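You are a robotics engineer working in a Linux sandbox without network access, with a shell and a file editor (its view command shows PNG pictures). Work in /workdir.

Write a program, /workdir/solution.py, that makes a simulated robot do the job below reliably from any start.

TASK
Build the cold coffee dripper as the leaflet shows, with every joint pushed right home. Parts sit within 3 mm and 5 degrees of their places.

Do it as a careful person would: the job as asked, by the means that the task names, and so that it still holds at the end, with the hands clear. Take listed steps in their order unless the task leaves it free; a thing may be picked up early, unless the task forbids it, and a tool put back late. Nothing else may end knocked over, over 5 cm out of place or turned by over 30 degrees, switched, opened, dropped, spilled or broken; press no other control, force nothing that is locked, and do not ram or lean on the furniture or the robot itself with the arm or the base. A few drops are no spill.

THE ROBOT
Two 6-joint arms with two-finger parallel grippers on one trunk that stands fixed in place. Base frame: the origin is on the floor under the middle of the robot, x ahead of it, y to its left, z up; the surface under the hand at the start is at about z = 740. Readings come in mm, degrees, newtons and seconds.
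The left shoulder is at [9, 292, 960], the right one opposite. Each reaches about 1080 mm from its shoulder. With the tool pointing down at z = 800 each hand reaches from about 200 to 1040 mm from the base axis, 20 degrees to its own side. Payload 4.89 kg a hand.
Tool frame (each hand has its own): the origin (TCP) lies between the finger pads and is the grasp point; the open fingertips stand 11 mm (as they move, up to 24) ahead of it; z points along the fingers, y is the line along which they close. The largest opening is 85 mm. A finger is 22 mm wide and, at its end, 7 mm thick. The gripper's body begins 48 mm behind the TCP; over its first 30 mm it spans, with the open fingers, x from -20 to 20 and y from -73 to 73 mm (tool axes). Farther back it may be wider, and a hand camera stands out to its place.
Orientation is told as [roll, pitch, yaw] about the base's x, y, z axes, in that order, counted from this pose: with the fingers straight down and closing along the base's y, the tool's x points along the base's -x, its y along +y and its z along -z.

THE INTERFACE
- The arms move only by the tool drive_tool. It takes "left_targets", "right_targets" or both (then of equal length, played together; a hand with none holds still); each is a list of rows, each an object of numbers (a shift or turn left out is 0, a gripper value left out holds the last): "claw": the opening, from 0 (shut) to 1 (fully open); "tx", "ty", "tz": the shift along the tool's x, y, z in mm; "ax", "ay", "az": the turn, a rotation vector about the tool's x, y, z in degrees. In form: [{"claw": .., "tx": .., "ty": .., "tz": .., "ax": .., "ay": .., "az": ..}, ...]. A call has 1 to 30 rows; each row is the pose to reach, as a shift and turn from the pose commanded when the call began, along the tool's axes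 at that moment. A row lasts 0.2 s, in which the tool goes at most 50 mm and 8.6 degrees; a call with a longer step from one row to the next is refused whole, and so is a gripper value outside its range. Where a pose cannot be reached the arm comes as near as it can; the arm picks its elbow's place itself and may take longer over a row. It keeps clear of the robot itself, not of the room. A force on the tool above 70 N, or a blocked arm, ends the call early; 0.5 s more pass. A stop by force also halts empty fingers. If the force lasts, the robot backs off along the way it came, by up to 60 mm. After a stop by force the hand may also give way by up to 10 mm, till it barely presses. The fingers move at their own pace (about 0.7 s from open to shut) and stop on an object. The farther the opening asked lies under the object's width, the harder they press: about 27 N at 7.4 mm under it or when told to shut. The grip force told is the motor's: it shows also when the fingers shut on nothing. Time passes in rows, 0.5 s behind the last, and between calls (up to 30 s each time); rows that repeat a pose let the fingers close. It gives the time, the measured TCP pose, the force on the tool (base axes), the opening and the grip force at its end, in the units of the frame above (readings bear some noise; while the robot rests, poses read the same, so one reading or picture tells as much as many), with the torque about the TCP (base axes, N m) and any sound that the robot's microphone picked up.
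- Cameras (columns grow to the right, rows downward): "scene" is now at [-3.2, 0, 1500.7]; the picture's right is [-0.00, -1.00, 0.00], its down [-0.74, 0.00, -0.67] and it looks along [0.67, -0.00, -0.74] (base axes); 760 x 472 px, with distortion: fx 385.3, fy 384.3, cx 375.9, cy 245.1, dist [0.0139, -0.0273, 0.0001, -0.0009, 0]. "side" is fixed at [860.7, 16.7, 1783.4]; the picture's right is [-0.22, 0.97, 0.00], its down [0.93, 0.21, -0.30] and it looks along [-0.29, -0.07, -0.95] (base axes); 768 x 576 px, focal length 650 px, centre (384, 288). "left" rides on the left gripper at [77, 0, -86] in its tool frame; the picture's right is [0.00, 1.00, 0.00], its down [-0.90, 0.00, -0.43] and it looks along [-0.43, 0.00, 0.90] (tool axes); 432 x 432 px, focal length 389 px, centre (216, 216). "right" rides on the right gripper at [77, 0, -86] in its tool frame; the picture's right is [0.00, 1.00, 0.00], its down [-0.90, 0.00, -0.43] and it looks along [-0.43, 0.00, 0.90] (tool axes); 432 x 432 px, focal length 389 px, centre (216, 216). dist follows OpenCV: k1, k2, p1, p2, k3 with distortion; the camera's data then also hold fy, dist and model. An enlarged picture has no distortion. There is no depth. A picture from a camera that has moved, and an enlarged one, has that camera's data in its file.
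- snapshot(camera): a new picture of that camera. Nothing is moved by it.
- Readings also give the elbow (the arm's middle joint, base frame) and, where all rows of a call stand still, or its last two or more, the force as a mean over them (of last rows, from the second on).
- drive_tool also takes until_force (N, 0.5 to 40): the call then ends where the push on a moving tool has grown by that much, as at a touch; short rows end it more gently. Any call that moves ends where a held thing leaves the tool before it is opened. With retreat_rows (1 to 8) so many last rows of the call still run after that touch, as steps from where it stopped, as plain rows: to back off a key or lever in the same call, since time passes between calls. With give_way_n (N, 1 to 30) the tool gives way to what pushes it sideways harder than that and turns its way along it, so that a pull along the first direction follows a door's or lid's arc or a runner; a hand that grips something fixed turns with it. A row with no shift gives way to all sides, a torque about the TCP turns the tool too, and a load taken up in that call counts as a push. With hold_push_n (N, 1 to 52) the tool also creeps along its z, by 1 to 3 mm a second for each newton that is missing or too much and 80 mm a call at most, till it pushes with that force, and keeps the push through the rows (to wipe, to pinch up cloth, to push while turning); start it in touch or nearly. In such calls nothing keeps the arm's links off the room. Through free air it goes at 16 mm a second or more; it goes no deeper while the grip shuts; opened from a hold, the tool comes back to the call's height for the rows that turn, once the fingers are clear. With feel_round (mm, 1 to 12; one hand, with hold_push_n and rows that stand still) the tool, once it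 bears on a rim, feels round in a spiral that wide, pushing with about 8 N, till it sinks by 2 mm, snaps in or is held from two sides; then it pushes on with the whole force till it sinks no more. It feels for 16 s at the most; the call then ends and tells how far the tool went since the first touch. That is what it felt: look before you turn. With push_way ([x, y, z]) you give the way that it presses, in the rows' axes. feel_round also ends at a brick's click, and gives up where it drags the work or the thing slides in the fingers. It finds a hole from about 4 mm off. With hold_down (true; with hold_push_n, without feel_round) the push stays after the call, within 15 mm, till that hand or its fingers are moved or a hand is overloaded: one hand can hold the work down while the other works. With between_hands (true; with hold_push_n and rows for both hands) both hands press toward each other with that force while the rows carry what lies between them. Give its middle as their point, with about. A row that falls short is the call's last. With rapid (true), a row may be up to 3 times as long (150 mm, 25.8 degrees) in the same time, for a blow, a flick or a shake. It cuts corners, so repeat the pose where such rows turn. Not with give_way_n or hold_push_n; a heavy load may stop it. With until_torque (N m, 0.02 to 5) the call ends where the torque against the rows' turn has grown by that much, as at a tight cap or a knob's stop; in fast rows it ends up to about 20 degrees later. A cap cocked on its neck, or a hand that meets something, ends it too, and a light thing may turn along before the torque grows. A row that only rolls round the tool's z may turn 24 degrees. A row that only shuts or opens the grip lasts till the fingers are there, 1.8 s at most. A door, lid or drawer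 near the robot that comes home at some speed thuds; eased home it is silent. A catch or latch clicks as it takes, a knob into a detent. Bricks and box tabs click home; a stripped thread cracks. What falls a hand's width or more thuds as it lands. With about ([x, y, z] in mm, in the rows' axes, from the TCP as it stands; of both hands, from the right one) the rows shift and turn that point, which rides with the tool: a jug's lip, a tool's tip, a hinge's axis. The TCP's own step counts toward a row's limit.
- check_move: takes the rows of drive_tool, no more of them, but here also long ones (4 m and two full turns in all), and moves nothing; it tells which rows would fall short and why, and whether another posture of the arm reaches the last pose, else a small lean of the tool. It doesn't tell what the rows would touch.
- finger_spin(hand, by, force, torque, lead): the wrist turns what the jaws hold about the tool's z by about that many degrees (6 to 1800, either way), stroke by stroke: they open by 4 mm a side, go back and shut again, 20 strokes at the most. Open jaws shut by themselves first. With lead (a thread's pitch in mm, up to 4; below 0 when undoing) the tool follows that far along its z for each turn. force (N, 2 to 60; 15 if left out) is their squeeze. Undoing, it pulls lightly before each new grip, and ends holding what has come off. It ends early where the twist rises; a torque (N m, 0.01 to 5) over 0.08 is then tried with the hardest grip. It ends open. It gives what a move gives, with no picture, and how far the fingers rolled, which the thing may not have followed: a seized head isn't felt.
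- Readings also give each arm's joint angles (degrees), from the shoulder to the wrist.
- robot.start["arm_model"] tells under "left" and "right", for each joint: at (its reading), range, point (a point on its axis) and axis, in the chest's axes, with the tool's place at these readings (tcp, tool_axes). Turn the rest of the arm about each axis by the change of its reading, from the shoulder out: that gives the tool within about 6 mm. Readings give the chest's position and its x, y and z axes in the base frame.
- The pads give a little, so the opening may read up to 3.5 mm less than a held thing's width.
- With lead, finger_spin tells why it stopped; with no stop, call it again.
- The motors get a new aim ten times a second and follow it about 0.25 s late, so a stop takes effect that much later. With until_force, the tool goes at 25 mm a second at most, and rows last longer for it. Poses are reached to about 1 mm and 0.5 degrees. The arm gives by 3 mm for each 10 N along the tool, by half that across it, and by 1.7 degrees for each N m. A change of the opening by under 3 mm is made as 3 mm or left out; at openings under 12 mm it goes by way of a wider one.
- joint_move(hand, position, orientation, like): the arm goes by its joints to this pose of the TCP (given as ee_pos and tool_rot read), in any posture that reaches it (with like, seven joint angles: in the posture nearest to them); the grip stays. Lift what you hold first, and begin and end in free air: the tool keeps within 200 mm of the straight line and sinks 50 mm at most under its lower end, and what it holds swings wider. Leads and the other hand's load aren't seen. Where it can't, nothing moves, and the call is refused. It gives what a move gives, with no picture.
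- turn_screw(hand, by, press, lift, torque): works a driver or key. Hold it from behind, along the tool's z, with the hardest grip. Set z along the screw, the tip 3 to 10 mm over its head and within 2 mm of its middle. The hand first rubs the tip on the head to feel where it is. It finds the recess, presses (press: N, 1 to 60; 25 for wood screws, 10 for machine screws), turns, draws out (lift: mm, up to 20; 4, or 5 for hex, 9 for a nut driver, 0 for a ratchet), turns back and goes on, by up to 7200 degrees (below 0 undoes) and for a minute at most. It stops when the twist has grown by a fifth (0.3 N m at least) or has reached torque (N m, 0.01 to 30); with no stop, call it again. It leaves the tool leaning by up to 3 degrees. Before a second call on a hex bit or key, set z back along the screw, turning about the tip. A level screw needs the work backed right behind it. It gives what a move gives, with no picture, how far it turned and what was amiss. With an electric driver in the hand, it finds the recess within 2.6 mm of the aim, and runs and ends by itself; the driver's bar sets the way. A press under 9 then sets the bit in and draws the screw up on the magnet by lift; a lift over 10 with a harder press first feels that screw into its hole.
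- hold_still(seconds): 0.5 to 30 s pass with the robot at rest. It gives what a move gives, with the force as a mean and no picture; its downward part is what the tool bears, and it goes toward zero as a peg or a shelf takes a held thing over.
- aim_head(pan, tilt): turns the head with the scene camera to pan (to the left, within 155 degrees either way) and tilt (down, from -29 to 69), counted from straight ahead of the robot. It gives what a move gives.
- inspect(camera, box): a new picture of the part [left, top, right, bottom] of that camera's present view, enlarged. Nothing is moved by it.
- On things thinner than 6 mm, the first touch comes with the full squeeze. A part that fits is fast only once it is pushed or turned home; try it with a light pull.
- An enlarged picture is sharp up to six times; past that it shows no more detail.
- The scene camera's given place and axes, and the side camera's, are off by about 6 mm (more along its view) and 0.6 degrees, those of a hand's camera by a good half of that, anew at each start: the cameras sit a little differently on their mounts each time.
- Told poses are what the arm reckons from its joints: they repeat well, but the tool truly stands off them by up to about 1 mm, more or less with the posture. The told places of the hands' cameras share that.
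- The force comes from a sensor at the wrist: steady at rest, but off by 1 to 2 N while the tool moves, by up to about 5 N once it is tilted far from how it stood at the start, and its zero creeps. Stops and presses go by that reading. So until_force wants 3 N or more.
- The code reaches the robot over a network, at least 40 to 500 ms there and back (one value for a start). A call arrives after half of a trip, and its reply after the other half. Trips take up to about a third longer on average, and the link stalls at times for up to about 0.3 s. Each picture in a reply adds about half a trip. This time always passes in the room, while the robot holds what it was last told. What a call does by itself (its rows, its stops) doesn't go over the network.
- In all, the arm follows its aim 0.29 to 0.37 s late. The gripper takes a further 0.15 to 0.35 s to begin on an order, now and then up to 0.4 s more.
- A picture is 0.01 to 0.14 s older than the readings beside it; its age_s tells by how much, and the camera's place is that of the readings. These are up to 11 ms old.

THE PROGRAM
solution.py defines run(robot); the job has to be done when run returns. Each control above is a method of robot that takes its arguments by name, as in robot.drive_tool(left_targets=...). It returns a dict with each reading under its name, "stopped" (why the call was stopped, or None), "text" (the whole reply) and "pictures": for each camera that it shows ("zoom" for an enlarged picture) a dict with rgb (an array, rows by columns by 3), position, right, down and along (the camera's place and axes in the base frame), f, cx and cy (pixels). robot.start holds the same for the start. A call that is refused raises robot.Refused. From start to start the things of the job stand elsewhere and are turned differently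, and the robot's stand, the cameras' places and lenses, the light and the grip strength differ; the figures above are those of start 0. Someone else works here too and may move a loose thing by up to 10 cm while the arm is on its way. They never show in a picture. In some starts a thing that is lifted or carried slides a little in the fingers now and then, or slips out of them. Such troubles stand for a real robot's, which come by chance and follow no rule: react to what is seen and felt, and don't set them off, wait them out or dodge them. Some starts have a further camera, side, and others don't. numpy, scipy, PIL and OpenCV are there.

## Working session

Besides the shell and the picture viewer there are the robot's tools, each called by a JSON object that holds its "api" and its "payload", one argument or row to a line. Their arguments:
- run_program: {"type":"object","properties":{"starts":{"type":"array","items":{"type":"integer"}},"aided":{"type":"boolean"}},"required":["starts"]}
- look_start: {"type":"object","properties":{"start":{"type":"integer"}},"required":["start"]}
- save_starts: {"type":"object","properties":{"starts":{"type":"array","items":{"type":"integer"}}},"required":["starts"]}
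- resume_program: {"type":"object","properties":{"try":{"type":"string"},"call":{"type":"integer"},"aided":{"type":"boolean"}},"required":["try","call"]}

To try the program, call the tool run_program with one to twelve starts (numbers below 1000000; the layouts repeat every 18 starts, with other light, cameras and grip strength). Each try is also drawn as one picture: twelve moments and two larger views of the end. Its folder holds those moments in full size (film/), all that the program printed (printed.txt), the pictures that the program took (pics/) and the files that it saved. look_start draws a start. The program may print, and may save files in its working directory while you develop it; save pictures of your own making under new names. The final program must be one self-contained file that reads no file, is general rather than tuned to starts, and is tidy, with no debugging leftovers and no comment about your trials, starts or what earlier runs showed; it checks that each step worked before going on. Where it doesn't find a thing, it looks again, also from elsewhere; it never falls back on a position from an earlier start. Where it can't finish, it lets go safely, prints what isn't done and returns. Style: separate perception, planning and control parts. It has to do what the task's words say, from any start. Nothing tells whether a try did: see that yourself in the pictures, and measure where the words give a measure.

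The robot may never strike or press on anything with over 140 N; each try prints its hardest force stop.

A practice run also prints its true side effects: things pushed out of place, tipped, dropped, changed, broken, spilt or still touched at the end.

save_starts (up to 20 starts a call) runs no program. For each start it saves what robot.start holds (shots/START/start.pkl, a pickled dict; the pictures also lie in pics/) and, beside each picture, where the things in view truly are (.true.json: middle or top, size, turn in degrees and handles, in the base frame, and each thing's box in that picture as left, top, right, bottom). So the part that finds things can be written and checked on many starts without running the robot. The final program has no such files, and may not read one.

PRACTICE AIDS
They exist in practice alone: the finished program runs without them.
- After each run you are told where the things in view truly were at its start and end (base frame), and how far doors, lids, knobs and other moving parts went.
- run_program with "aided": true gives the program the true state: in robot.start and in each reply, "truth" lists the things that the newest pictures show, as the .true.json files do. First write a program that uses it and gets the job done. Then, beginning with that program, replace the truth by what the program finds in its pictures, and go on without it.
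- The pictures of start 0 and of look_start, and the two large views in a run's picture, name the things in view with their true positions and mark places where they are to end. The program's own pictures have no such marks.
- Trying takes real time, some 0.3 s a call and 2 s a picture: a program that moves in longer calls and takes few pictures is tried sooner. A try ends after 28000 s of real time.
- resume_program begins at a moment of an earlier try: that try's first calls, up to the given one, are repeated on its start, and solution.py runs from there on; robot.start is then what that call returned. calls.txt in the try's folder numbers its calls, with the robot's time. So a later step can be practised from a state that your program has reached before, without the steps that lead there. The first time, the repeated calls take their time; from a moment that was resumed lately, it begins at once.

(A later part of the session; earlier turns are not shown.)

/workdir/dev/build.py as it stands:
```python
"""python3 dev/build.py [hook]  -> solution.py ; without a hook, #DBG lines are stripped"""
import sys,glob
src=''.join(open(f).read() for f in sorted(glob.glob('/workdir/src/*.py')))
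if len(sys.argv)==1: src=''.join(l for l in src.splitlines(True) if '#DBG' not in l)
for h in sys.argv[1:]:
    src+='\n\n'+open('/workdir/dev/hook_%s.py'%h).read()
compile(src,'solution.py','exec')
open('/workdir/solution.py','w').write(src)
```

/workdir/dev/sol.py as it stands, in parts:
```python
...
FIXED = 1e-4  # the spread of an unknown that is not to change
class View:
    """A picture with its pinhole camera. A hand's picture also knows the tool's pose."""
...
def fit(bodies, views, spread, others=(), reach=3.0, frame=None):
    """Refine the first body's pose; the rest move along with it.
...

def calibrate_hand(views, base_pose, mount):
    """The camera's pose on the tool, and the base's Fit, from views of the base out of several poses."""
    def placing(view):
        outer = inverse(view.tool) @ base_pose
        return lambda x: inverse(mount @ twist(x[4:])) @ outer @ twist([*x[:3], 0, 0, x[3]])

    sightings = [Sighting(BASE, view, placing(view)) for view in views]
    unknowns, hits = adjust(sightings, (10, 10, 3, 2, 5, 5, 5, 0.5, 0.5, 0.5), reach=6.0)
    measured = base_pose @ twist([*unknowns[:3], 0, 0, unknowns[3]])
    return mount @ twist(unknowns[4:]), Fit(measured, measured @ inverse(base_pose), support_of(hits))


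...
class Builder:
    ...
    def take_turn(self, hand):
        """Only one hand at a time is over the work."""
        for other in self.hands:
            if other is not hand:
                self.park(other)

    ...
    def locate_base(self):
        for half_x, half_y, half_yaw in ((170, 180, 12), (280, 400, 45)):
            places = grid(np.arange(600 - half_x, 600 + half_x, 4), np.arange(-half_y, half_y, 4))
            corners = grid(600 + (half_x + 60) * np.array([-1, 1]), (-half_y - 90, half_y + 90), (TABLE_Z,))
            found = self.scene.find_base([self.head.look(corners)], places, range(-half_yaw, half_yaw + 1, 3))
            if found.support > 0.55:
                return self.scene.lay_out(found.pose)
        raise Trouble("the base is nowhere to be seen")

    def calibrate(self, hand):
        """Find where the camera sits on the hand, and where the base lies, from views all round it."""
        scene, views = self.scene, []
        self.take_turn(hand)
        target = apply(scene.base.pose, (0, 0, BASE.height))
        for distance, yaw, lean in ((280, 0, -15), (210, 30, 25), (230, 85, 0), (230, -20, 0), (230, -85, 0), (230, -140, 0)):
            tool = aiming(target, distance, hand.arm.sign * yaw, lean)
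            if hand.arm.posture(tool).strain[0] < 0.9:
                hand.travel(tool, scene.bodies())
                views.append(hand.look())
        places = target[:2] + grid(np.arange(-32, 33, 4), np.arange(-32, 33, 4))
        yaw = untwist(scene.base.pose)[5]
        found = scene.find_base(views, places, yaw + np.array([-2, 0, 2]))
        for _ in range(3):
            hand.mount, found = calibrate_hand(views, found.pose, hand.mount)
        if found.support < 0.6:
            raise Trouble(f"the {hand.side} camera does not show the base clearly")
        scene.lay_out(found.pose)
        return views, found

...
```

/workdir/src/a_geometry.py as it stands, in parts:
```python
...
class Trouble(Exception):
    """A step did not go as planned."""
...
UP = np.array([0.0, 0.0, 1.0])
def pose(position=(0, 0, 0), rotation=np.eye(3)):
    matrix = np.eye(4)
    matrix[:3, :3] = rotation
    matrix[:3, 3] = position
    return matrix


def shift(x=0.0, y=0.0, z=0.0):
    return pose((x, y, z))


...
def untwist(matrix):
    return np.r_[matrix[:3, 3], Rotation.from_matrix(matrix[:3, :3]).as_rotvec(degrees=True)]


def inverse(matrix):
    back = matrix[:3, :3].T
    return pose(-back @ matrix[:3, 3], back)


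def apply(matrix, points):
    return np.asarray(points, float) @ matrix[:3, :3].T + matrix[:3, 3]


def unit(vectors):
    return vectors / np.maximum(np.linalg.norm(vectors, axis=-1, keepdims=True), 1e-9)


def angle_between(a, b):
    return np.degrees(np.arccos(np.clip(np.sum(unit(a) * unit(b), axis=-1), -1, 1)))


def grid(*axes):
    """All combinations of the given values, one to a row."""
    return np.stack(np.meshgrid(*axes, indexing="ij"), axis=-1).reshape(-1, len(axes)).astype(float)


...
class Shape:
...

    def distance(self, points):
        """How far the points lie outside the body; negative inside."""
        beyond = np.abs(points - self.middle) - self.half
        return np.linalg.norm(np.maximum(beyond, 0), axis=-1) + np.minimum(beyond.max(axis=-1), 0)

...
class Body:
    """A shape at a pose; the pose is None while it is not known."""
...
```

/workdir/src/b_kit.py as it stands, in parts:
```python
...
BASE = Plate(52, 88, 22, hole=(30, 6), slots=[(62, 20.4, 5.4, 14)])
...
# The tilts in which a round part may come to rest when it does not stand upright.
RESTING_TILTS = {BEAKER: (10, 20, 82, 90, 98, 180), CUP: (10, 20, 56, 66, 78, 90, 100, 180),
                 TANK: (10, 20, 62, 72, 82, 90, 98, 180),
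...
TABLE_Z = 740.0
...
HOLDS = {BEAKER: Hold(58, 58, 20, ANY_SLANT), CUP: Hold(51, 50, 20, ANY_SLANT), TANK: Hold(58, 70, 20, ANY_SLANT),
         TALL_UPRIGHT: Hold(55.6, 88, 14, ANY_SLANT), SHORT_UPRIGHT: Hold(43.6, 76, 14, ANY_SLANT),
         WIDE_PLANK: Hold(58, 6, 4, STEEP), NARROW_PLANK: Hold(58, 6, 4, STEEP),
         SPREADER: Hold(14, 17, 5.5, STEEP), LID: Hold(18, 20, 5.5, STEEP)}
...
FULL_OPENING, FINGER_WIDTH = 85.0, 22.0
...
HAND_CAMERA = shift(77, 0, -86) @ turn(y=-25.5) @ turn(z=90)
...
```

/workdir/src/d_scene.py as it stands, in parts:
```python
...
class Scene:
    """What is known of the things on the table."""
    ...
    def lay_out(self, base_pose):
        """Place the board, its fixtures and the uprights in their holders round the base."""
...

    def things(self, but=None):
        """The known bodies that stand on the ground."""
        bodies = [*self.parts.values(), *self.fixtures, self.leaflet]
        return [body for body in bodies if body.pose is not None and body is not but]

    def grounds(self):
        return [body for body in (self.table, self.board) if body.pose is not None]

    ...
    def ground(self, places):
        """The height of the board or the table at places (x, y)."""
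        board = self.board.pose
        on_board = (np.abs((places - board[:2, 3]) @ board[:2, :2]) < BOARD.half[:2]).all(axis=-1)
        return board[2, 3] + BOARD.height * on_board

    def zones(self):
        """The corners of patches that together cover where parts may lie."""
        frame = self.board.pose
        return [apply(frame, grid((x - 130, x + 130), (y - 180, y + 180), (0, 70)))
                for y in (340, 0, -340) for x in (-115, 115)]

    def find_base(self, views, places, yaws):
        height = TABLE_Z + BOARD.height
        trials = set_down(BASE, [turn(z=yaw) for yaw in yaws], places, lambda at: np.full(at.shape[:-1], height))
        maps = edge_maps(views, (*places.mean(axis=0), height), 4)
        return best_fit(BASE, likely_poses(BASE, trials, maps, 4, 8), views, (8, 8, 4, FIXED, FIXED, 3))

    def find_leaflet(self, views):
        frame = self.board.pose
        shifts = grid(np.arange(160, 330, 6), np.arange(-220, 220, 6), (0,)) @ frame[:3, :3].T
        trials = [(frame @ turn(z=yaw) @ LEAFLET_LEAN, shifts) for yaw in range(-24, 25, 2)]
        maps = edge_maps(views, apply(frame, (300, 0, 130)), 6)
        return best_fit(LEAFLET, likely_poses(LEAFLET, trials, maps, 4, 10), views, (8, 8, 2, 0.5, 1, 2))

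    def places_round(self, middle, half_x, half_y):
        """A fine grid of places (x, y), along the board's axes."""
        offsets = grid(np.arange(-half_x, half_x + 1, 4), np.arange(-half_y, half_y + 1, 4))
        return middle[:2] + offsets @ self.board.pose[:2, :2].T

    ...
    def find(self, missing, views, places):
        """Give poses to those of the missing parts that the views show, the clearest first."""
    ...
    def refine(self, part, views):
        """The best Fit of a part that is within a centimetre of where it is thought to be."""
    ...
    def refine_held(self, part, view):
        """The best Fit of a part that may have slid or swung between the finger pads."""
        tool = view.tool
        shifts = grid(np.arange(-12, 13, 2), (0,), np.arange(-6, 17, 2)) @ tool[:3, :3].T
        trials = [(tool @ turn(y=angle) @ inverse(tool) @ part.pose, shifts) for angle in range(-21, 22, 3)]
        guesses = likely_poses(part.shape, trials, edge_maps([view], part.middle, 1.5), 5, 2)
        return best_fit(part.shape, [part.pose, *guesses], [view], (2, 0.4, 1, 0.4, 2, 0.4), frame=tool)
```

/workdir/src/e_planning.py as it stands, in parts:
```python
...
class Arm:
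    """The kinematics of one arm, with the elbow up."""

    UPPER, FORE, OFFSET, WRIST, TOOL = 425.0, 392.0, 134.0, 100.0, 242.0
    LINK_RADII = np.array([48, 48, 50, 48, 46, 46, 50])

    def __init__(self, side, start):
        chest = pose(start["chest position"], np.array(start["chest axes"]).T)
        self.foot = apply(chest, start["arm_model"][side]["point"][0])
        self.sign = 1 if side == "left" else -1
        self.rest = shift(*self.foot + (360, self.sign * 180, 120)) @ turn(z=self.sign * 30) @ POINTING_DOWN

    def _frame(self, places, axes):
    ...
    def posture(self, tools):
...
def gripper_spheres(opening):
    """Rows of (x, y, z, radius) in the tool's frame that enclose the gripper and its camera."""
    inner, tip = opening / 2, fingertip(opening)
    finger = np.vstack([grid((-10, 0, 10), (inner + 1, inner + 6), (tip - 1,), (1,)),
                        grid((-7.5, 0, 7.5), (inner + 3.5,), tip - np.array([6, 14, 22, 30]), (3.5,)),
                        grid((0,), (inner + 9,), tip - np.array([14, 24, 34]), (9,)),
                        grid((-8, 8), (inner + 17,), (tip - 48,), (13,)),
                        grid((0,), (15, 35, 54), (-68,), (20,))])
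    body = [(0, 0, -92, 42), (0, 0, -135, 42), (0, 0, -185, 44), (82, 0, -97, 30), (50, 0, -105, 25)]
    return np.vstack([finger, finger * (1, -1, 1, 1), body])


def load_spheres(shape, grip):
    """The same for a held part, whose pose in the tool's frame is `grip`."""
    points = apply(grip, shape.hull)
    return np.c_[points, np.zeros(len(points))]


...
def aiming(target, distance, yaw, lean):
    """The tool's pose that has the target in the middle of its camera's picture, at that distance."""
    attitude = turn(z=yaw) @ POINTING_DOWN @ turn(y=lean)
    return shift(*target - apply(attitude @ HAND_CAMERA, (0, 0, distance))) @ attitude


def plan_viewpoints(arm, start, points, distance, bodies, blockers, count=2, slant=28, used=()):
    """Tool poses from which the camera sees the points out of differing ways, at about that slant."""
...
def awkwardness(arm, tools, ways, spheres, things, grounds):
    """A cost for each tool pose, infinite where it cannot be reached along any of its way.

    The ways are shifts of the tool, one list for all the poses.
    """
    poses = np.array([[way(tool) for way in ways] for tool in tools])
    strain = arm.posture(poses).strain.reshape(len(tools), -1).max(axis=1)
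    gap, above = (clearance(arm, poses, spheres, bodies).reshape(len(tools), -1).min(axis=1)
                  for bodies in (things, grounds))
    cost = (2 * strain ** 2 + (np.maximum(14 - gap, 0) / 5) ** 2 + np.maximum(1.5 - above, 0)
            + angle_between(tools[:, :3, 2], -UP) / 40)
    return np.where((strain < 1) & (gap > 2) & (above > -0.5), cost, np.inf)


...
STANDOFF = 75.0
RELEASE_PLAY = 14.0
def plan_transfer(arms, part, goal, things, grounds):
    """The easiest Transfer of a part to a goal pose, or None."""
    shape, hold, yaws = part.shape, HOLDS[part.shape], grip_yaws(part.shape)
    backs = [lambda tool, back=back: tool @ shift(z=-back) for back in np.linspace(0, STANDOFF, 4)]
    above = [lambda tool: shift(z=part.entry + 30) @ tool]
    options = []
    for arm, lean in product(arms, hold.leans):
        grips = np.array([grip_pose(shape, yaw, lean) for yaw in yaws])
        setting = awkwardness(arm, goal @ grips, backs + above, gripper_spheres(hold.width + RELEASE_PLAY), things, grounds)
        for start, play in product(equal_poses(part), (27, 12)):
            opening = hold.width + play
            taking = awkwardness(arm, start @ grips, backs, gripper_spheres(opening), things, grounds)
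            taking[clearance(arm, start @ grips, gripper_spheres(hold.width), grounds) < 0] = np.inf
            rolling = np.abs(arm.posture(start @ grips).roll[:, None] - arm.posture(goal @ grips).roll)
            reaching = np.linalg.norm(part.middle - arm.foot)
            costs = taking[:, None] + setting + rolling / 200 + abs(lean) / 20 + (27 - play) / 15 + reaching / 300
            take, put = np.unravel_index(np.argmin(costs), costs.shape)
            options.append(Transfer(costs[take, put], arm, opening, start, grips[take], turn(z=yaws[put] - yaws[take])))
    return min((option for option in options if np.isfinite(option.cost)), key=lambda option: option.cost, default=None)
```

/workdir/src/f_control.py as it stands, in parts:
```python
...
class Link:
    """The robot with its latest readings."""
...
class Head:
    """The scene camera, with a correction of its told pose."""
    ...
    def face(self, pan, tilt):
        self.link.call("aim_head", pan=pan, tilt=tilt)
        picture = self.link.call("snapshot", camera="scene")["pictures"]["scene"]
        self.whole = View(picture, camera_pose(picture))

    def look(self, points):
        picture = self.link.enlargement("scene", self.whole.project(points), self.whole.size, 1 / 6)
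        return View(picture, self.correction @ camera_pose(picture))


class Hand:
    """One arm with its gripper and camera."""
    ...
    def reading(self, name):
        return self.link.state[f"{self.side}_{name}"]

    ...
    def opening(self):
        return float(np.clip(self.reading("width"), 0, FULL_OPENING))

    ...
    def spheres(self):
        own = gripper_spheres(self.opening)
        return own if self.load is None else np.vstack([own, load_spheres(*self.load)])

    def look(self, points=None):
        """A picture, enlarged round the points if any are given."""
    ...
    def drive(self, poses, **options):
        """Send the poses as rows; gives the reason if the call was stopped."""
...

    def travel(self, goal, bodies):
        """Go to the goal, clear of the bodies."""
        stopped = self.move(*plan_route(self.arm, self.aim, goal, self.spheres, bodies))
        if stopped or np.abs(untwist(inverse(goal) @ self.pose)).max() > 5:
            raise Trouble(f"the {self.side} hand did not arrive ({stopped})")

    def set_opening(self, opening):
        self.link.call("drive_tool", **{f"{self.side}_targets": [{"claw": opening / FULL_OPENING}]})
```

```bash
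cd /workdir && python3 - <<'E'
s=open('/workdir/src/b_kit.py').read()
s=s.replace("BEAKER: (10, 20, 82, 90, 98, 180)","BEAKER: (10, 20, 82, 90, 98)")
open('/workdir/src/b_kit.py','w').write(s)
s=open('/workdir/src/e_planning.py').read()
s=s.replace("body = [(0, 0, -92, 42), (0, 0, -135, 42), (0, 0, -185, 44), (82, 0, -97, 30), (50, 0, -105, 25)]","body = [(0, 0, -95, 48), (0, 0, -135, 50), (0, 0, -185, 50), (82, 0, -97, 34), (50, 0, -105, 30)]")
s=s.replace("LINK_RADII = np.array([48, 48, 50, 48, 46, 46, 50])","LINK_RADII = np.array([58, 58, 58, 52, 50, 50, 55])")
s=s.replace("+ angle_between(tools[:, :3, 2], -UP) / 40)","+ (angle_between(tools[:, :3, 2], -UP) / 40) ** 2)")
s=s.replace("abs(lean) / 20 +","abs(lean) / 30 +")
open('/workdir/src/e_planning.py','w').write(s)
s=open('/workdir/src/d_scene.py').read()
s=s.replace('''    def zones(self):''','''    def settled(self, shape, measured):
        """A measured pose, raised if it would reach into the ground."""
        hull = apply(measured, shape.hull)
        return shift(z=np.clip((self.ground(hull[:, :2]) - hull[:, 2]).max(), 0, 1.5)) @ measured

    def zones(self):''')
open('/workdir/src/d_scene.py','w').write(s)
E
cat > src/g_job.py <<'E'


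# ======================================================================================
# The job
# ======================================================================================

class Builder:
    ATTEMPTS = 6

    def __init__(self, robot):
        self.link = Link(robot)
        self.head = Head(self.link)
        self.hands = [Hand(self.link, side) for side in ("left", "right")]
        self.scene = Scene()

    # ---- Getting about

    def park(self, hand):
        if np.abs(untwist(inverse(hand.arm.rest) @ hand.pose)).max() > 5:
            hand.travel(hand.arm.rest, self.scene.bodies())

    def take_turn(self, hand):
        """Only one hand at a time is over the work."""
        for other in self.hands:
            if other is not hand:
                self.park(other)

    def nearer_hand(self, point):
        return min(self.hands, key=lambda hand: np.linalg.norm(hand.arm.foot - point))

    def views_of(self, hand, points, distance, blockers, enlarge=True, **wishes):
        self.take_turn(hand)
        views = []
        for tool in plan_viewpoints(hand.arm, hand.aim, points, distance, self.scene.bodies(), blockers, **wishes):
            hand.travel(tool, self.scene.bodies(), FULL_OPENING)
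            views.append(hand.look(points if enlarge else None))
        return views

    # ---- Getting to know the scene

    def prepare(self):
        for hand in self.hands:
            self.park(hand)
        self.head.face(0, 50)
        self.locate_base()
        for hand in self.hands:
            self.calibrate(hand)
        self.park(self.hands[-1])
        self.calibrate_head()
        self.locate_leaflet()
        self.survey([part for part in self.scene.parts.values() if part.pose is None])

    def locate_base(self):
        for half_x, half_y, half_yaw in ((170, 180, 12), (280, 400, 45)):
            places = grid(np.arange(600 - half_x, 600 + half_x, 4), np.arange(-half_y, half_y, 4))
            corners = grid(600 + (half_x + 60) * np.array([-1, 1]), (-half_y - 90, half_y + 90), (TABLE_Z,))
            found = self.scene.find_base([self.head.look(corners)], places, range(-half_yaw, half_yaw + 1, 3))
            if found.support > 0.55:
                return self.scene.lay_out(found.pose)
        raise Trouble("the base is nowhere to be seen")

    def calibrate(self, hand):
        """Find where the camera sits on the hand, and where the base lies, from views all round it."""
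        scene, views, sign = self.scene, [], hand.arm.sign
        self.take_turn(hand)
        for aim_y, distance, yaw, lean in ((80, 280, 0, -15), (0, 210, 30, 25), (-60, 250, 85, 0), (-80, 250, 0, 0),
                                           (80, 250, -20, 0), (60, 250, -85, 0), (0, 230, -140, 0)):
            tool = aiming(apply(scene.base.pose, (0, sign * aim_y, BASE.height)), distance, sign * yaw, lean)
            if hand.arm.posture(tool).strain[0] < 0.9:
                hand.travel(tool, scene.bodies())
                views.append(hand.look())
        yaws = untwist(scene.base.pose)[5] + np.array([-2, 0, 2])
        found = scene.find_base(views, scene.places_round(scene.base.middle, 32, 32), yaws)
        for _ in range(3):
            hand.mount, found = calibrate_hand(views, found.pose, hand.mount)
        note("calibrate", hand, found, views)  #DBG
        if found.support < 0.6:
            raise Trouble(f"the {hand.side} camera does not show the base clearly")
        scene.lay_out(found.pose)

    def calibrate_head(self):
        scene = self.scene
        bodies = [scene.base, scene.board, *scene.fixtures]
        views = [self.head.look(apply(body.pose, body.shape.hull * 1.2)) for body in (scene.base, scene.board)]
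        yaws = untwist(scene.base.pose)[5] + np.array([-1.5, 0, 1.5])
        seen = scene.find_base(views, scene.places_round(scene.base.middle, 40, 40), yaws)
        move = seen.pose @ inverse(scene.base.pose)
        found = fit([Body(body.shape, move @ body.pose) for body in bodies], views, (8, 8, 8, 1, 1, 1), reach=5)
        self.head.correction = inverse(found.move @ move)

    def locate_leaflet(self):
        scene = self.scene
        view = self.head.look(apply(scene.board.pose, grid((150, 480), (-400, 400), (0, 260))))
        scene.leaflet.pose = scene.find_leaflet([view]).pose

    def survey(self, missing):
        """Look for the parts all over the table."""
        scene = self.scene
        for hand in self.hands:
            self.park(hand)
        zones = scene.zones()
        views = [self.head.look(zone) for zone in zones]
        for zone in zones:
            hand = self.nearer_hand(zone.mean(axis=0))
            views += self.views_of(hand, zone, 340, [scene.leaflet], enlarge=False, count=1, slant=10)
        note("survey", views)  #DBG
        scene.find(missing, views, scene.places_round(scene.board.middle, 235, 510))

    def look_round(self, part):
        """Look for a part that has left its place, round about there."""
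        scene, middle = self.scene, part.middle
        region = middle + grid((-60, 60), (-60, 60), (0,))
        views = self.views_of(self.nearer_hand(middle), region, 330, scene.things(but=part), enlarge=False, count=3)
        note("look_round", views)  #DBG
        scene.find([part], views, scene.places_round(middle, 150, 150))

    def measure(self, part):
        """Fix a loose part's pose from close by; if it is not there, look for it."""
        scene = self.scene
        for widen in (self.look_round, lambda lost: self.survey([lost]), None):
            if part.pose is not None:
                views = self.views_of(self.nearer_hand(part.middle), part.surroundings(12), 200, scene.things(but=part))
                found = scene.refine(part, views)
                note("measure", part, found, views)  #DBG
                if found.support > 0.5:
                    part.pose = scene.settled(part.shape, found.pose)
                    return views
            if widen and (part.pose is not None or widen is not self.look_round):
                widen(part)
        raise Trouble(f"the {part.name} is nowhere to be seen")

    def measure_tower(self, hand, newest):
        """Look at the dripper as far as it is built, and correct its pose."""
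        scene = self.scene
        points = np.vstack([part.surroundings(5) for part in scene.tower[-3:]])
        views = self.views_of(hand, points, 240, [], slant=45)
        found = fit([part for part in scene.tower if part is not newest], views, (2, 2, 1, FIXED, FIXED, 1))
        scene.move_tower(found.move)
        seated = scene.refine(newest, views)
        note("tower", newest, found, seated, views)  #DBG
        return seated

    # ---- Handling a part

    def take(self, part):
        """Grip a part and lift it; gives the hand and the pose in which the part is to sit in the base's frame."""
        scene = self.scene
        views = self.measure(part)
        plan = plan_transfer([hand.arm for hand in self.hands], part, scene.base.pose @ part.seat,
                             scene.things(but=part), scene.grounds())
        if plan is None:
            raise Trouble(f"the {part.name} cannot be gripped where it lies")
        hand = next(hand for hand in self.hands if hand.arm is plan.arm)
        note("plan", part, plan)  #DBG
        part.pose = plan.part_pose
        self.take_turn(hand)
        hand.travel(part.pose @ plan.grip @ shift(z=-STANDOFF), scene.bodies(), plan.opening)
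        view = hand.look(part.surroundings(10))
        found = fit([part], [view], (1, 1, 0.3, 0.3, 0.3, 0.5), scene.things(but=part))
        note("recheck", part, found, [view])  #DBG
        if found.support < 0.35:
            raise Trouble(f"the {part.name} has been moved")
        tool = found.pose @ plan.grip
        hand.move(tool @ shift(z=-45))
        if hand.move(tool, step=5, until_force=5):
            raise Trouble(f"the fingers met something on their way to the {part.name}")
        hand.set_opening(0)
        note("gripped", part, hand)  #DBG
        if abs(hand.opening - HOLDS[part.shape].width) > 4:
            raise Trouble(f"the fingers missed the {part.name}")
        hand.load, part.pose = Body(part.shape, inverse(hand.pose) @ found.pose), None
        hand.move(shift(z=35) @ hand.aim, step=8)
        return hand, part.seat @ plan.goal_turn

    def set_in(self, hand, part, seat):
        scene = self.scene

        def tool_at(height):
            return shift(z=height) @ scene.base.pose @ seat @ inverse(hand.load.pose)

        hand.travel(tool_at(part.entry + 25), scene.bodies())
        held = Body(part.shape, hand.pose @ hand.load.pose)
        view = hand.look()
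        found = scene.refine_held(held, view)
        tower = fit(scene.tower, [view], (1, 1, 0.2, FIXED, FIXED, 0.2), [Body(part.shape, found.pose)], reach=2)
        note("held", part, hand, found, tower, [view])  #DBG
        hand.load.pose = inverse(view.tool) @ found.pose
        scene.move_tower(tower.move)
        hand.move(tool_at(part.entry + 4), step=8)
        note("hover", part, hand, tool_at(0))  #DBG
        stopped = hand.move(tool_at(-3), step=2, until_force=8)
        note("touch", part, hand, tool_at(0))  #DBG
        way = list(map(float, -hand.aim[2, :3]))
        for force in (15, 30):
            hand.drive([hand.aim] * 8, hold_push_n=force, push_way=way)
            note("push", part, hand, tool_at(0))  #DBG
        hand.set_opening(HOLDS[part.shape].width + RELEASE_PLAY)
        hand.load, part.pose, part.mounted = None, scene.base.pose @ part.seat, True
        hand.move(hand.aim @ shift(z=-STANDOFF), step=15)

    def mount(self, part):
        hand, seat = self.take(part)
        self.set_in(hand, part, seat)
        self.measure_tower(hand, part)

    def build(self):
        self.prepare()
        for part in self.scene.parts.values():
            for _ in range(3):
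                if not part.mounted:
                    try:
                        self.mount(part)
                    except Trouble as trouble:
                        print(f"{part.name}: {trouble}")
                        for hand in self.hands:
                            if hand.pose[2, 3] < 900:
                                hand.set_opening(min(hand.opening + 20, FULL_OPENING))
                                hand.move(hand.aim @ shift(z=-STANDOFF), step=15)
            if not part.mounted:
                return
        for hand in self.hands:
            self.park(hand)


def run(robot):
    Builder(robot).build()
E
python3 - <<'E'
s=open('/workdir/src/d_scene.py').read()
s=s.replace('''    def things(self, but=None):''','''    def move_tower(self, move):
        for part in self.tower:
            part.pose = move @ part.pose

    def things(self, but=None):''')
open('/workdir/src/d_scene.py','w').write(s)
s=open('/workdir/src/a_geometry.py').read()
s=s.replace('''    def distance(self, points):
        return self.shape.distance(apply(inverse''','''    def surroundings(self, margin):
        """Points that lie by the margin outside the body."""
        return apply(self.pose, self.shape.hull + margin * unit(self.shape.hull - self.shape.middle))

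    def distance(self, points):
        return self.shape.distance(apply(inverse''')
open('/workdir/src/a_geometry.py','w').write(s)
s=open('/workdir/src/e_planning.py').read()
s=s.replace('''def load_spheres(shape, grip):
    """The same for a held part, whose pose in the tool's frame is `grip`."""
    points = apply(grip, shape.hull)''','''def load_spheres(load):
    """The same for a held Body, whose pose is given in the tool's frame."""
    points = apply(load.pose, load.shape.hull)''')
open('/workdir/src/e_planning.py','w').write(s)
s=open('/workdir/src/f_control.py').read()
s=s.replace("load_spheres(*self.load)","load_spheres(self.load)")
s=s.replace('''    def travel(self, goal, bodies):
        """Go to the goal, clear of the bodies."""
''','''    def travel(self, goal, bodies, opening=None):
        """Go to the goal, clear of the bodies, with the fingers at that opening."""
        if opening is not None and abs(opening - self.opening) > 2:
            self.set_opening(opening)
''')
open('/workdir/src/f_control.py','w').write(s)
E
cat > dev/hook_log.py <<'E'
import pickle,time,traceback
np.set_printoptions(precision=1,suppress=True,linewidth=200)
LOG=[];B=None;TRUE={}
NAMES={'beaker':'coffee beaker','wide plank':'wide plank','narrow plank':'narrow plank','filter cup':'filter cup','spreader':'drip spreader','tank':'drip tank','lid':'drip tank lid','base':'dripper base'}
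def dump(v): return dict(pic=dict(rgb=v.rgb,f=v.focal,cx=v.centre[0]+.5,cy=v.centre[1]+.5),camera=v.camera,tool=v.tool,opening=getattr(v,'opening',85))
def say(*a):
    with open('log.txt','a') as f: print(f"{B.link.state['time_s']:6.1f} c{B.link.n}",*a,file=f)
def vs_truth(part,P):
    if P is None: return 'None'
    c=apply(P,part.shape.middle); n=NAMES.get(part.name,' '.join(part.name.split()[1:]))
    ts=[t for t in B.link.state.get('truth') or [] if t['name']==n]
    s=f'at {c} tilt {angle_between(P[:3,2],UP):.1f}'
    if not ts: return s
    t=min(ts,key=lambda t:np.linalg.norm(c-t['centre']))
    return s+f" err {c-t['centre']} true tilt {t['tilt']}"
def note(kind,*a):
    views=a[-1] if isinstance(a[-1],list) else None
    e=dict(kind=kind,t=B.link.state['time_s'],poses={n:p.pose for n,p in B.scene.parts.items()},mounted=[p.name for p in B.scene.tower],board=B.scene.board.pose,leaflet=B.scene.leaflet.pose,truth=B.link.state.get('truth'),
           part=next((x.name for x in a if isinstance(x,Part)),None),fits=[(x.pose,x.support) for x in a if isinstance(x,Fit)])
    if views: e['views']=[dump(v) for v in views]
    LOG.append(e)
    if kind=='find': say(kind,a[0],a[1].name,f'{a[2].support:.2f}',vs_truth(a[1],a[2].pose))
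    elif kind=='calibrate': say(kind,a[0].side,untwist(inverse(HAND_CAMERA)@a[0].mount),np.round(untwist(a[1].pose),2).tolist(),f'{a[1].support:.2f}')
    elif kind in('measure','recheck'): say(kind,a[0].name,f'{a[1].support:.2f}',vs_truth(a[0],a[1].pose),'moved',a[1].pose[:3,3]-a[0].pose[:3,3])
    elif kind=='plan': say(kind,a[0].name,'LR'[a[1].arm.sign<0],f'cost {a[1].cost:.1f} lean {angle_between(a[1].grip[:3,2],-UP):.0f} open {a[1].opening}')
    elif kind=='gripped': say(kind,a[0].name,a[1].opening,a[1].reading('finger_force'),a[1].force)
    elif kind=='held':
        p,h,f,t=a[:4]; e['load']=h.load.pose; say(kind,p.name,f'w {h.opening} sup {f.support:.2f} slid',untwist(inverse(h.pose)@f.pose@inverse(h.load.pose)),f'tower {t.support:.2f}',untwist(inverse(B.scene.base.pose)@t.pose))
    elif kind=='tower': say(kind,a[0].name,f'{a[1].support:.2f}',f'part {a[2].support:.2f} off',untwist(inverse(a[0].pose)@a[2].pose),vs_truth(a[0],a[2].pose))
    elif kind in('hover','touch','push','felt','pressed'):
        p,h,home=a[:3]; say(kind,p.name,'off',h.pose[:3,3]-home[:3,3],untwist(inverse(home)@h.pose)[3:],'F',h.force,'w',h.opening,'|',B.link.last[:260])
    elif kind=='say': say(*a)
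    else: say(kind,e['part'] or '')
_call=Link.call
def call(self,control,**k):
    r=_call(self,control,**k); self.n=getattr(self,'n',0)+1
    t=r['text']; self.last=' '.join(l for l in t.splitlines() if not l.startswith(('left_','right_','time_s','chest','head pan')))
    if 'heard' in t or 'sound' in t or 'click' in t or 'thud' in t: say('SOUND',self.last[:200])
    return r
Link.call=call;Link.n=0
_print=print
def print(*a,**k):
    if 'file' not in k: say('PRINT',*a)
    _print(*a,**k)
_run=run
_init=Builder.__init__
def init(self,robot):
    global B; B=self; _init(self,robot)
Builder.__init__=init
_vinit=View.__init__
def vinit(self,picture,camera,tool=None,opening=None): _vinit(self,picture,camera,tool,opening); self.opening=opening
View.__init__=vinit
def run(robot):
    try: _run(robot)
    except Exception: print(traceback.format_exc()[-1500:])
    pickle.dump(LOG,open('log.pkl','wb'))
E
python3 dev/build.py log
```

```text
(no output)
```

{"api": "run_program", "payload": {
  "starts": [3,0],
  "aided": true
}}

```text
start 3: the program ran to its end; ended at 208 s after 97 calls; force stops 0; side effects: none; picture: runs/008_start3/film.png
truly, at the start (base frame, mm): dripper base middle [649.0, -4.0, 761.0], turned -94.0 degrees; coffee beaker middle [626.0, 193.0, 786.0], turned -16.0 degrees; tall upright middle [635.0, 248.0, 807.0], turned -94.0 degrees; tall upright middle [639.0, 318.0, 807.0], turned -94.0 degrees; wide plank middle [783.0, 142.0, 756.0], turned -74.0 degrees; short upright middle [604.0, -251.0, 801.0], turned -94.0 degrees; short upright middle [600.0, -321.0, 801.0], turned -94.0 degrees; narrow plank middle [786.0, -72.0, 756.0], turned 146.0 degrees; filter cup middle [546.0, 279.0, 782.0], turned 29.0 degrees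; drip spreader middle [815.0, -235.0, 762.0], turned 127.0 degrees; drip tank middle [811.0, -320.0, 792.0], turned 2.0 degrees; drip tank lid middle [503.0, -124.0, 761.0], turned -144.0 degrees; coffee dripper parts board middle [679.0, -6.0, 756.0], turned -94.0 degrees
truly, at the end (base frame, mm): dripper base middle [649.0, -4.0, 761.0], turned -94.0 degrees; coffee beaker middle [650.0, -4.0, 802.0], turned -39.0 degrees; tall upright middle [627.0, 143.0, 755.0], turned 5.0 degrees; tall upright middle [639.0, 318.0, 807.0], turned -94.0 degrees; wide plank middle [783.0, 142.0, 756.0], turned -74.0 degrees; short upright middle [604.0, -251.0, 801.0], turned -94.0 degrees; short upright middle [600.0, -321.0, 801.0], turned -94.0 degrees; narrow plank middle [786.0, -72.0, 756.0], turned 146.0 degrees; filter cup middle [546.0, 279.0, 782.0], turned 29.0 degrees; drip spreader middle [815.0, -235.0, 762.0], turned 127.0 degrees; drip tank middle [811.0, -320.0, 792.0], turned 2.0 degrees; drip tank lid middle [503.0, -124.0, 761.0], turned -144.0 degrees; coffee dripper parts board middle [679.0, -6.0, 756.0], turned -94.0 degrees; coffee dripper leaflet middle [982.0, 29.0, 873.0], turned -91.0 degrees
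right tall upright: the left hand did not arrive (stopped in row 6 (left hand): the held thing left the tool; the commanded pose is now the measured one)
Traceback (most recent call last):
  File "solution.py", line 1471, in run
    try: _run(robot)
         ~~~~^^^^^^^
  File "solution.py", line 1415, in run
    Builder(robot).build()
    ~~~~~~~~~~~~~~~~~~~~^^
  File "solution.py", line 1401, in build
    self.mount(part)
    ~~~~~~~~~~^^^^^^
  File "solution.py", line 1391, in mount
    hand, seat = self.take(part)
                 ~~~~~~~~~^^^^^^
  File "solution.py", line 1337, in take
    views = self.measure(part)
  File "solution.py", line 1318, in measure
    widen(part)
    ~~~~~^^^^^^
  File "solution.py", line 1300, in look_round
    scene, middle = self.scene, part.middle
                                ^^^^^^^^^^^
  File "solution.py", line 259, in middle
    return apply(self.pose, self.shape.middle)
  File "solution.py", line 61, in apply
    return np.asarray(points, float) @ matrix[:3, :3].T + matrix[:3, 3]
                                       ~~~~~~^^^^^^^^
TypeError: 'NoneType' object is not subscriptable

start 0: the program ran to its end; ended at 395 s after 195 calls; force stops 0; side effects: none; picture: runs/008_start0/film.png
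truly, at the start (base frame, mm): dripper base middle [645.0, -47.0, 761.0], turned -89.0 degrees; coffee beaker middle [528.0, 95.0, 786.0], turned 42.0 degrees; tall upright middle [610.0, 203.0, 807.0], turned -89.0 degrees; tall upright middle [609.0, 273.0, 807.0], turned -89.0 degrees; wide plank middle [773.0, 33.0, 756.0], turned 88.0 degrees; short upright middle [619.0, -297.0, 801.0], turned -89.0 degrees; short upright middle [620.0, -367.0, 801.0], turned -89.0 degrees; narrow plank middle [801.0, -168.0, 756.0], turned 54.0 degrees; filter cup middle [735.0, 330.0, 782.0], turned 111.0 degrees; drip spreader middle [692.0, -327.0, 762.0], turned -111.0 degrees; drip tank middle [804.0, -290.0, 792.0], turned 56.0 degrees; drip tank lid middle [523.0, -167.0, 763.0], turned -178.0 degrees; coffee dripper parts board middle [675.0, -46.0, 756.0], turned -89.0 degrees
truly, at the end (base frame, mm): dripper base middle [645.0, -47.0, 761.0], turned -89.0 degrees; coffee beaker middle [645.0, -47.0, 802.0], turned 33.0 degrees; tall upright middle [646.0, -109.0, 816.0], turned -89.0 degrees; tall upright middle [644.0, 15.0, 816.0], turned -89.0 degrees; wide plank middle [645.0, -47.0, 866.0], turned 91.0 degrees; short upright middle [619.0, -297.0, 801.0], turned -89.0 degrees; short upright middle [621.0, -367.0, 801.0], turned -89.0 degrees; narrow plank middle [801.0, -168.0, 756.0], turned 54.0 degrees; filter cup middle [645.0, -47.0, 883.0], turned 79.0 degrees; drip spreader middle [695.0, -340.0, 762.0], turned -113.0 degrees; drip tank middle [804.0, -290.0, 792.0], turned 56.0 degrees; drip tank lid middle [523.0, -167.0, 763.0], turned -178.0 degrees; coffee dripper parts board middle [675.0, -46.0, 756.0], turned -89.0 degrees; coffee dripper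 leaflet middle [977.0, -57.0, 873.0], turned -90.0 degrees
spreader: the right hand did not arrive (stopped in row 6 (right hand): the held thing left the tool; the commanded pose is now the measured one)
Traceback (most recent call last):
  File "solution.py", line 1471, in run
    try: _run(robot)
         ~~~~^^^^^^^
  File "solution.py", line 1415, in run
    Builder(robot).build()
    ~~~~~~~~~~~~~~~~~~~~^^
  File "solution.py", line 1401, in build
    self.mount(part)
    ~~~~~~~~~~^^^^^^
  File "solution.py", line 1391, in mount
    hand, seat = self.take(part)
                 ~~~~~~~~~^^^^^^
  File "solution.py", line 1337, in take
    views = self.measure(part)
  File "solution.py", line 1318, in measure
    widen(part)
    ~~~~~^^^^^^
  File "solution.py", line 1300, in look_round
    scene, middle = self.scene, part.middle
                                ^^^^^^^^^^^
  File "solution.py", line 259, in middle
    return apply(self.pose, self.shape.middle)
  File "solution.py", line 61, in apply
    return np.asarray(points, float) @ matrix[:3, :3].T + matrix[:3, 3]
                                       ~~~~~~^^^^^^^^
TypeError: 'NoneType' object is not subscriptable
```

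```bash
cd /workdir && wc -l src/*.py; cat runs/008_start0/log.txt | cut -c1-330; echo; tail -12 runs/008_start3/log.txt | cut -c1-330
```

```text
  270 src/a_geometry.py
  113 src/b_kit.py
  289 src/c_perception.py
  160 src/d_scene.py
  230 src/e_planning.py
  127 src/f_control.py
  226 src/g_job.py
 1415 total
  34.1 c19 calibrate left [ 4.2  4.3  0.6 -0.1  0.  -0.2] [644.25, -46.95, 749.33, -0.0, -0.0, 0.95] 0.94
  68.1 c35 calibrate right [-0.9  0.2 -3.8  0.2  0.4 -0.2] [644.9, -46.51, 749.34, 0.0, 0.0, 1.08] 0.87
 102.9 c59 survey 
 102.9 c59 find usual_attitudes narrow plank 0.95 at [ 800.3 -167.3  757. ] tilt 0.3 err [-0.7  0.7  1. ] true tilt 0
 102.9 c59 find usual_attitudes wide plank 0.92 at [772.3  32.8 757. ] tilt 0.2 err [-0.7 -0.2  1. ] true tilt 0
 102.9 c59 find usual_attitudes filter cup 0.91 at [734.5 330.1 783.3] tilt 0.8 err [-0.5  0.1  1.3] true tilt 0
 102.9 c59 find usual_attitudes lid 0.91 at [ 522.6 -166.6  763.7] tilt 0.3 err [-0.4  0.4  0.7] true tilt 0
 102.9 c59 find usual_attitudes spreader 0.85 at [ 691.8 -326.7  762.3] tilt 0.9 err [-0.2  0.3  0.3] true tilt 0
 102.9 c59 find usual_attitudes beaker 0.75 at [527.9  95.3 785.1] tilt 0.6 err [-0.1  0.3 -0.9] true tilt 0
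 102.9 c59 find usual_attitudes tank 0.72 at [ 804.7 -289.5  791.8] tilt 0.6 err [ 0.7  0.5 -0.2] true tilt 0
 136.6 c64 measure beaker 0.89 at [528.1  95.1 785.7] tilt 0.4 err [ 0.1  0.1 -0.3] true tilt 0 moved [ 0.  -0.2  0.6]
 136.6 c64 plan beaker L cost 2.0 lean 0 open 85
 144.6 c67 recheck beaker 0.91 at [527.7  95.2 785.9] tilt 0.3 err [-0.3  0.2 -0.1] true tilt 0 moved [-0.5 -0.1  0.2]
 151.2 c70 gripped beaker 58.0 26.4 [-0.3  0.3  1.7]
 155.6 c73 held beaker w 58.0 sup 0.76 slid [ 0.9  0.3 -2.3 -0.  -0.4  0. ] tower 0.96 [-0.7 -0.3  0.3 -0.   0.  -0. ]
 157.4 c74 hover beaker off [-0.7  0.1  9.8] [ 0.1 -0.1 -0.3] F [-0.3 -0.6 -0.8] w 58.0 | left joints allow a turn about the tool's z of: [100.0, -250.0]
 159.1 c75 touch beaker off [0.  0.1 6.8] [ 0.1 -0.1 -0.3] F [ 0.1 -1.3  1. ] w 58.0 | left joints allow a turn about the tool's z of: [100.0, -250.0] stopped in row 5 (left hand): the force on the tool changed by as much as was asked; the commanded pose now lies on the row's line, as far along as the tool got
 161.4 c76 push beaker off [0.5 0.2 6. ] [ 0.1 -0.1 -0.2] F [-3.   1.2 14. ] w 58.0 | left joints allow a turn about the tool's z of: [100.0, -250.0]
 163.8 c77 push beaker off [  0.4  -0.7 -10.8] [-0.4  0.1 -0.1] F [-2.9 -0.1 18.5] w 58.0 | left joints allow a turn about the tool's z of: [100.0, -250.0]
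 174.6 c84 tower beaker 0.87 part 0.78 off [ 0.4 -0.7  0.4 -0.4 -0.1 -0. ] at [644.5 -47.7 801.7] tilt 0.4 err [-0.5 -0.7 -0.3] true tilt 0
 182.8 c88 measure right tall upright 0.90 at [609.8 202.7 807.4] tilt 0.1 err [-0.2 -0.3  0.4] true tilt 0 moved [-0.4 -0.1  1. ]
 182.8 c88 plan right tall upright L cost 2.2 lean 0 open 82.6
 186.3 c91 recheck right tall upright 0.91 at [609.7 202.6 807.4] tilt 0.1 err [-0.3 -0.4  0.4] true tilt 0 moved [-0.2 -0.1  0. ]
 192.5 c94 gripped right tall upright 56.0 26.2 [ 0.  -0.1  0.4]
 197.8 c97 held right tall upright w 56.0 sup 0.89 slid [-0.5 -0.1  5.1 -0.   0.  -0. ] tower 0.85 [ 0.3  0.5 -0.1  0.   0.  -0.1]
 199.6 c98 hover right tall upright off [-0.1 -0.  15.8] [-0.2  0.1  0.1] F [-0.2 -0.8  0. ] w 56.0 | left joints allow a turn about the tool's z of: [290.0, -50.0]
 202.6 c99 touch right tall upright off [-0.1 -0.   1. ] [-0.   0.1  0.1] F [ 0.2 -1.5  0.5] w 56.0 | left joints allow a turn about the tool's z of: [290.0, -50.0] stopped in row 11 (left hand): the force on the tool changed by as much as was asked; the commanded pose now lies on the row's line, as far along as the tool got
 205.0 c100 push right tall upright off [-0.  -0.2  0.9] [-0.   0.   0.1] F [-3.   1.2 15.7] w 56.0 | left joints allow a turn about the tool's z of: [290.0, -50.0]
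 207.3 c101 push right tall upright off [  0.3  -1.5 -14.7] [0.1 0.3 0.1] F [-3.8 -0.3 20.1] w 56.0 | left joints allow a turn about the tool's z of: [290.0, -50.0]
 219.0 c108 tower right tall upright 0.68 part 0.94 off [ 0.2  0.   0.8  0.5 -0.1 -0.1] at [ 645.6 -109.4  816.3] tilt 0.5 err [-0.4 -0.4  0.3] true tilt 0
 227.6 c112 measure left tall upright 0.95 at [608.7 272.4 807.2] tilt 0.1 err [-0.3 -0.6  0.2] true tilt 0 moved [-0.2 -0.6  0.9]
 227.6 c112 plan left tall upright L cost 2.1 lean 0 open 82.6
 236.0 c116 recheck left tall upright 0.90 at [608.8 272.6 807.2] tilt 0.1 err [-0.2 -0.4  0.2] true tilt 0 moved [ 0.1  0.4 -0. ]
 242.3 c119 gripped left tall upright 56.0 26.5 [ 0.  -0.4  0.6]
 247.0 c122 held left tall upright w 56.0 sup 0.89 slid [ 0.4 -0.1 -0.4 -0.  -0.   0. ] tower 0.68 [-0.3 -0.7 -0.   0.   0.   0.2]
 248.8 c123 hover left tall upright off [-0.3 -0.1 16.1] [ 0.2  0.3 -0.1] F [ 0.  -0.1  0.1] w 56.0 | left joints allow a turn about the tool's z of: [290.0, -60.0]
 251.3 c124 touch left tall upright off [0.3 0.4 4.8] [ 0.1  0.2 -0. ] F [ 0.   0.  -2.7] w 56.0 | left joints allow a turn about the tool's z of: [290.0, -60.0] stopped in row 9 (left hand): the force on the tool changed by as much as was asked; the commanded pose now lies on the row's line, as far along as the tool got
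 253.7 c125 push left tall upright off [0.7 0.3 0.9] [ 0.1  0.2 -0.1] F [-4.1  1.5 15.3] w 56.0 | left joints allow a turn about the tool's z of: [290.0, -60.0]
 256.0 c126 push left tall upright off [  0.8  -0.8 -13. ] [ 0.3  0.4 -0. ] F [-6.3  0.1 20.3] w 56.0 | left joints allow a turn about the tool's z of: [290.0, -60.0]
 267.3 c133 tower left tall upright 0.72 part 0.90 off [0.2 0.5 0.4 0.4 0.  0.4] at [643.4  14.7 816.4] tilt 0.4 err [-0.6 -0.3  0.4] true tilt 0
 275.6 c137 measure wide plank 0.98 at [772.9  32.3 755.9] tilt 0.2 err [-0.1 -0.7 -0.1] true tilt 0 moved [ 0.6 -0.5 -1.1]
 275.6 c137 plan wide plank L cost 2.9 lean 0 open 85
 283.3 c140 recheck wide plank 0.97 at [772.8  32.4 755.9] tilt 0.1 err [-0.2 -0.6 -0.1] true tilt 0 moved [-0.   0.1  0. ]
 289.8 c143 gripped wide plank 58.0 26.9 [-0.5 -0.6  0.5]
 294.5 c146 held wide plank w 58.0 sup 0.96 slid [ 0.1 -0.2 -0.7 -0.  -0.  -0. ] tower 0.83 [-0.1 -0.4  0.1  0.  -0.  -0.1]
 296.4 c147 hover wide plank off [ 0.5 -0.  15.5] [-0.1 -0.3 -0. ] F [ 0.  -0.9  0. ] w 58.0 | left joints allow a turn about the tool's z of: [290.0, -50.0]
 298.4 c148 touch wide plank off [ 0.4 -0.3 10.1] [-0.1  0.2  0.1] F [-0.5 -0.5  1.1] w 58.0 | left joints allow a turn about the tool's z of: [290.0, -50.0] stopped in row 7 (left hand): the force on the tool changed by as much as was asked; the commanded pose now lies on the row's line, as far along as the tool got
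 300.8 c149 push wide plank off [ 0.7 -2.1  2.4] [-0.   0.3  0.1] F [-1.5 -5.  12.1] w 58.0 | left joints allow a turn about the tool's z of: [290.0, -50.0]
 303.1 c150 push wide plank off [  0.6  -0.6 -15.3] [0.2 0.4 0.1] F [-4.3  1.6 19.2] w 57.7 | left joints allow a turn about the tool's z of: [290.0, -50.0]
 314.6 c157 tower wide plank 0.62 part 0.98 off [ 0.4 -0.9  0.4  0.   0.2 -0.1] at [644.8 -48.3 866.4] tilt 0.2 err [-0.2 -0.3  0.4] true tilt 0
 323.4 c161 measure filter cup 0.94 at [734.6 329.6 782.9] tilt 0.2 err [-0.4 -0.4  0.9] true tilt 0 moved [-0.3 -0.6 -0.3]
 323.4 c161 plan filter cup L cost 2.3 lean 0 open 78
 327.4 c164 recheck filter cup 0.87 at [734.8 329.5 782.9] tilt 0.2 err [-0.2 -0.5  0.9] true tilt 0 moved [ 0.2 -0.1 -0. ]
 333.6 c167 gripped filter cup 50.1 25.8 [ 0.1 -0.5  1.1]
 339.4 c170 held filter cup w 50.1 sup 0.92 slid [-0.2  0.1  0.2 -0.  -0.1 -0. ] tower 0.81 [ 0.3 -0.6 -0.   0.   0.  -0. ]
 341.3 c171 hover filter cup off [-0.5  0.2 23.7] [-0.  -0.3  0.2] F [-0.5 -0.6 -0.4] w 50.1 | left joints allow a turn about the tool's z of: [110.0, -230.0]
 344.5 c172 touch filter cup off [ 0.  -0.3  6.5] [-0.1 -0.3  0.2] F [-1.1 -1.  -0.2] w 50.1 | left joints allow a turn about the tool's z of: [110.0, -230.0] stopped in row 13 (left hand): the force on the tool changed by as much as was asked; the commanded pose now lies on the row's line, as far along as the tool got
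 346.9 c173 push filter cup off [-0.4 -0.1  4.4] [-0.2 -0.2  0.2] F [-0.8 -1.  13.3] w 50.1 | left joints allow a turn about the tool's z of: [110.0, -230.0]
 349.2 c174 push filter cup off [  0.   -0.1 -10. ] [-0.1 -0.1  0.5] F [-1.8  0.2 26.6] w 50.1 | left joints allow a turn about the tool's z of: [110.0, -230.0]
 360.4 c181 tower filter cup 0.74 part 0.94 off [ 0.1 -0.2 -0.7 -0.  -0.1 -5. ] at [644.8 -47.8 883.7] tilt 0.1 err [-0.2 -0.8  0.7] true tilt 0
 378.0 c187 measure spreader 0.91 at [ 692.1 -326.9  762. ] tilt 0.5 err [ 0.1  0.1 -0. ] true tilt 0 moved [ 0.3 -0.3 -0.3]
 378.0 c187 plan spreader R cost 5.8 lean 12 open 41
 384.6 c190 recheck spreader 0.90 at [ 691.9 -326.9  762.1] tilt 0.4 err [-0.1  0.1  0.1] true tilt 0 moved [-0.2  0.   0.1]
 390.8 c193 gripped spreader 13.7 26.5 [-0.4 -0.2  0.9]
 394.6 c195 PRINT spreader: the right hand did not arrive (stopped in row 6 (right hand): the held thing left the tool; the commanded pose is now the measured one)
 394.6 c195 PRINT Traceback (most recent call last):
  File "solution.py", line 1471, in run
    try: _run(robot)
         ~~~~^^^^^^^
  File "solution.py", line 1415, in run
    Builder(robot).build()
    ~~~~~~~~~~~~~~~~~~~~^^
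  File "solution.py", line 1401, in build
    self.mount(part)
    ~~~~~~~~~~^^^^^^
  File "solution.py", line 1391, in mount
    hand, seat = self.take(part)
                 ~~~~~~~~~^^^^^^
  File "solution.py", line 1337, in take
    views = self.measure(part)
  File "solution.py", line 1318, in measure
    widen(part)
    ~~~~~^^^^^^
  File "solution.py", line 1300, in look_round
    scene, middle = self.scene, part.middle
                                ^^^^^^^^^^^
  File "solution.py", line 259, in middle
    return apply(self.pose, self.shape.middle)
  File "solution.py", line 61, in apply
    return np.asarray(points, float) @ matrix[:3, :3].T + matrix[:3, 3]
                                       ~~~~~~^^^^^^^^
TypeError: 'NoneType' object is not subscriptable


    widen(part)
    ~~~~~^^^^^^
  File "solution.py", line 1300, in look_round
    scene, middle = self.scene, part.middle
                                ^^^^^^^^^^^
  File "solution.py", line 259, in middle
    return apply(self.pose, self.shape.middle)
  File "solution.py", line 61, in apply
    return np.asarray(points, float) @ matrix[:3, :3].T + matrix[:3, 3]
                                       ~~~~~~^^^^^^^^
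TypeError: 'NoneType' object is not subscriptable
```

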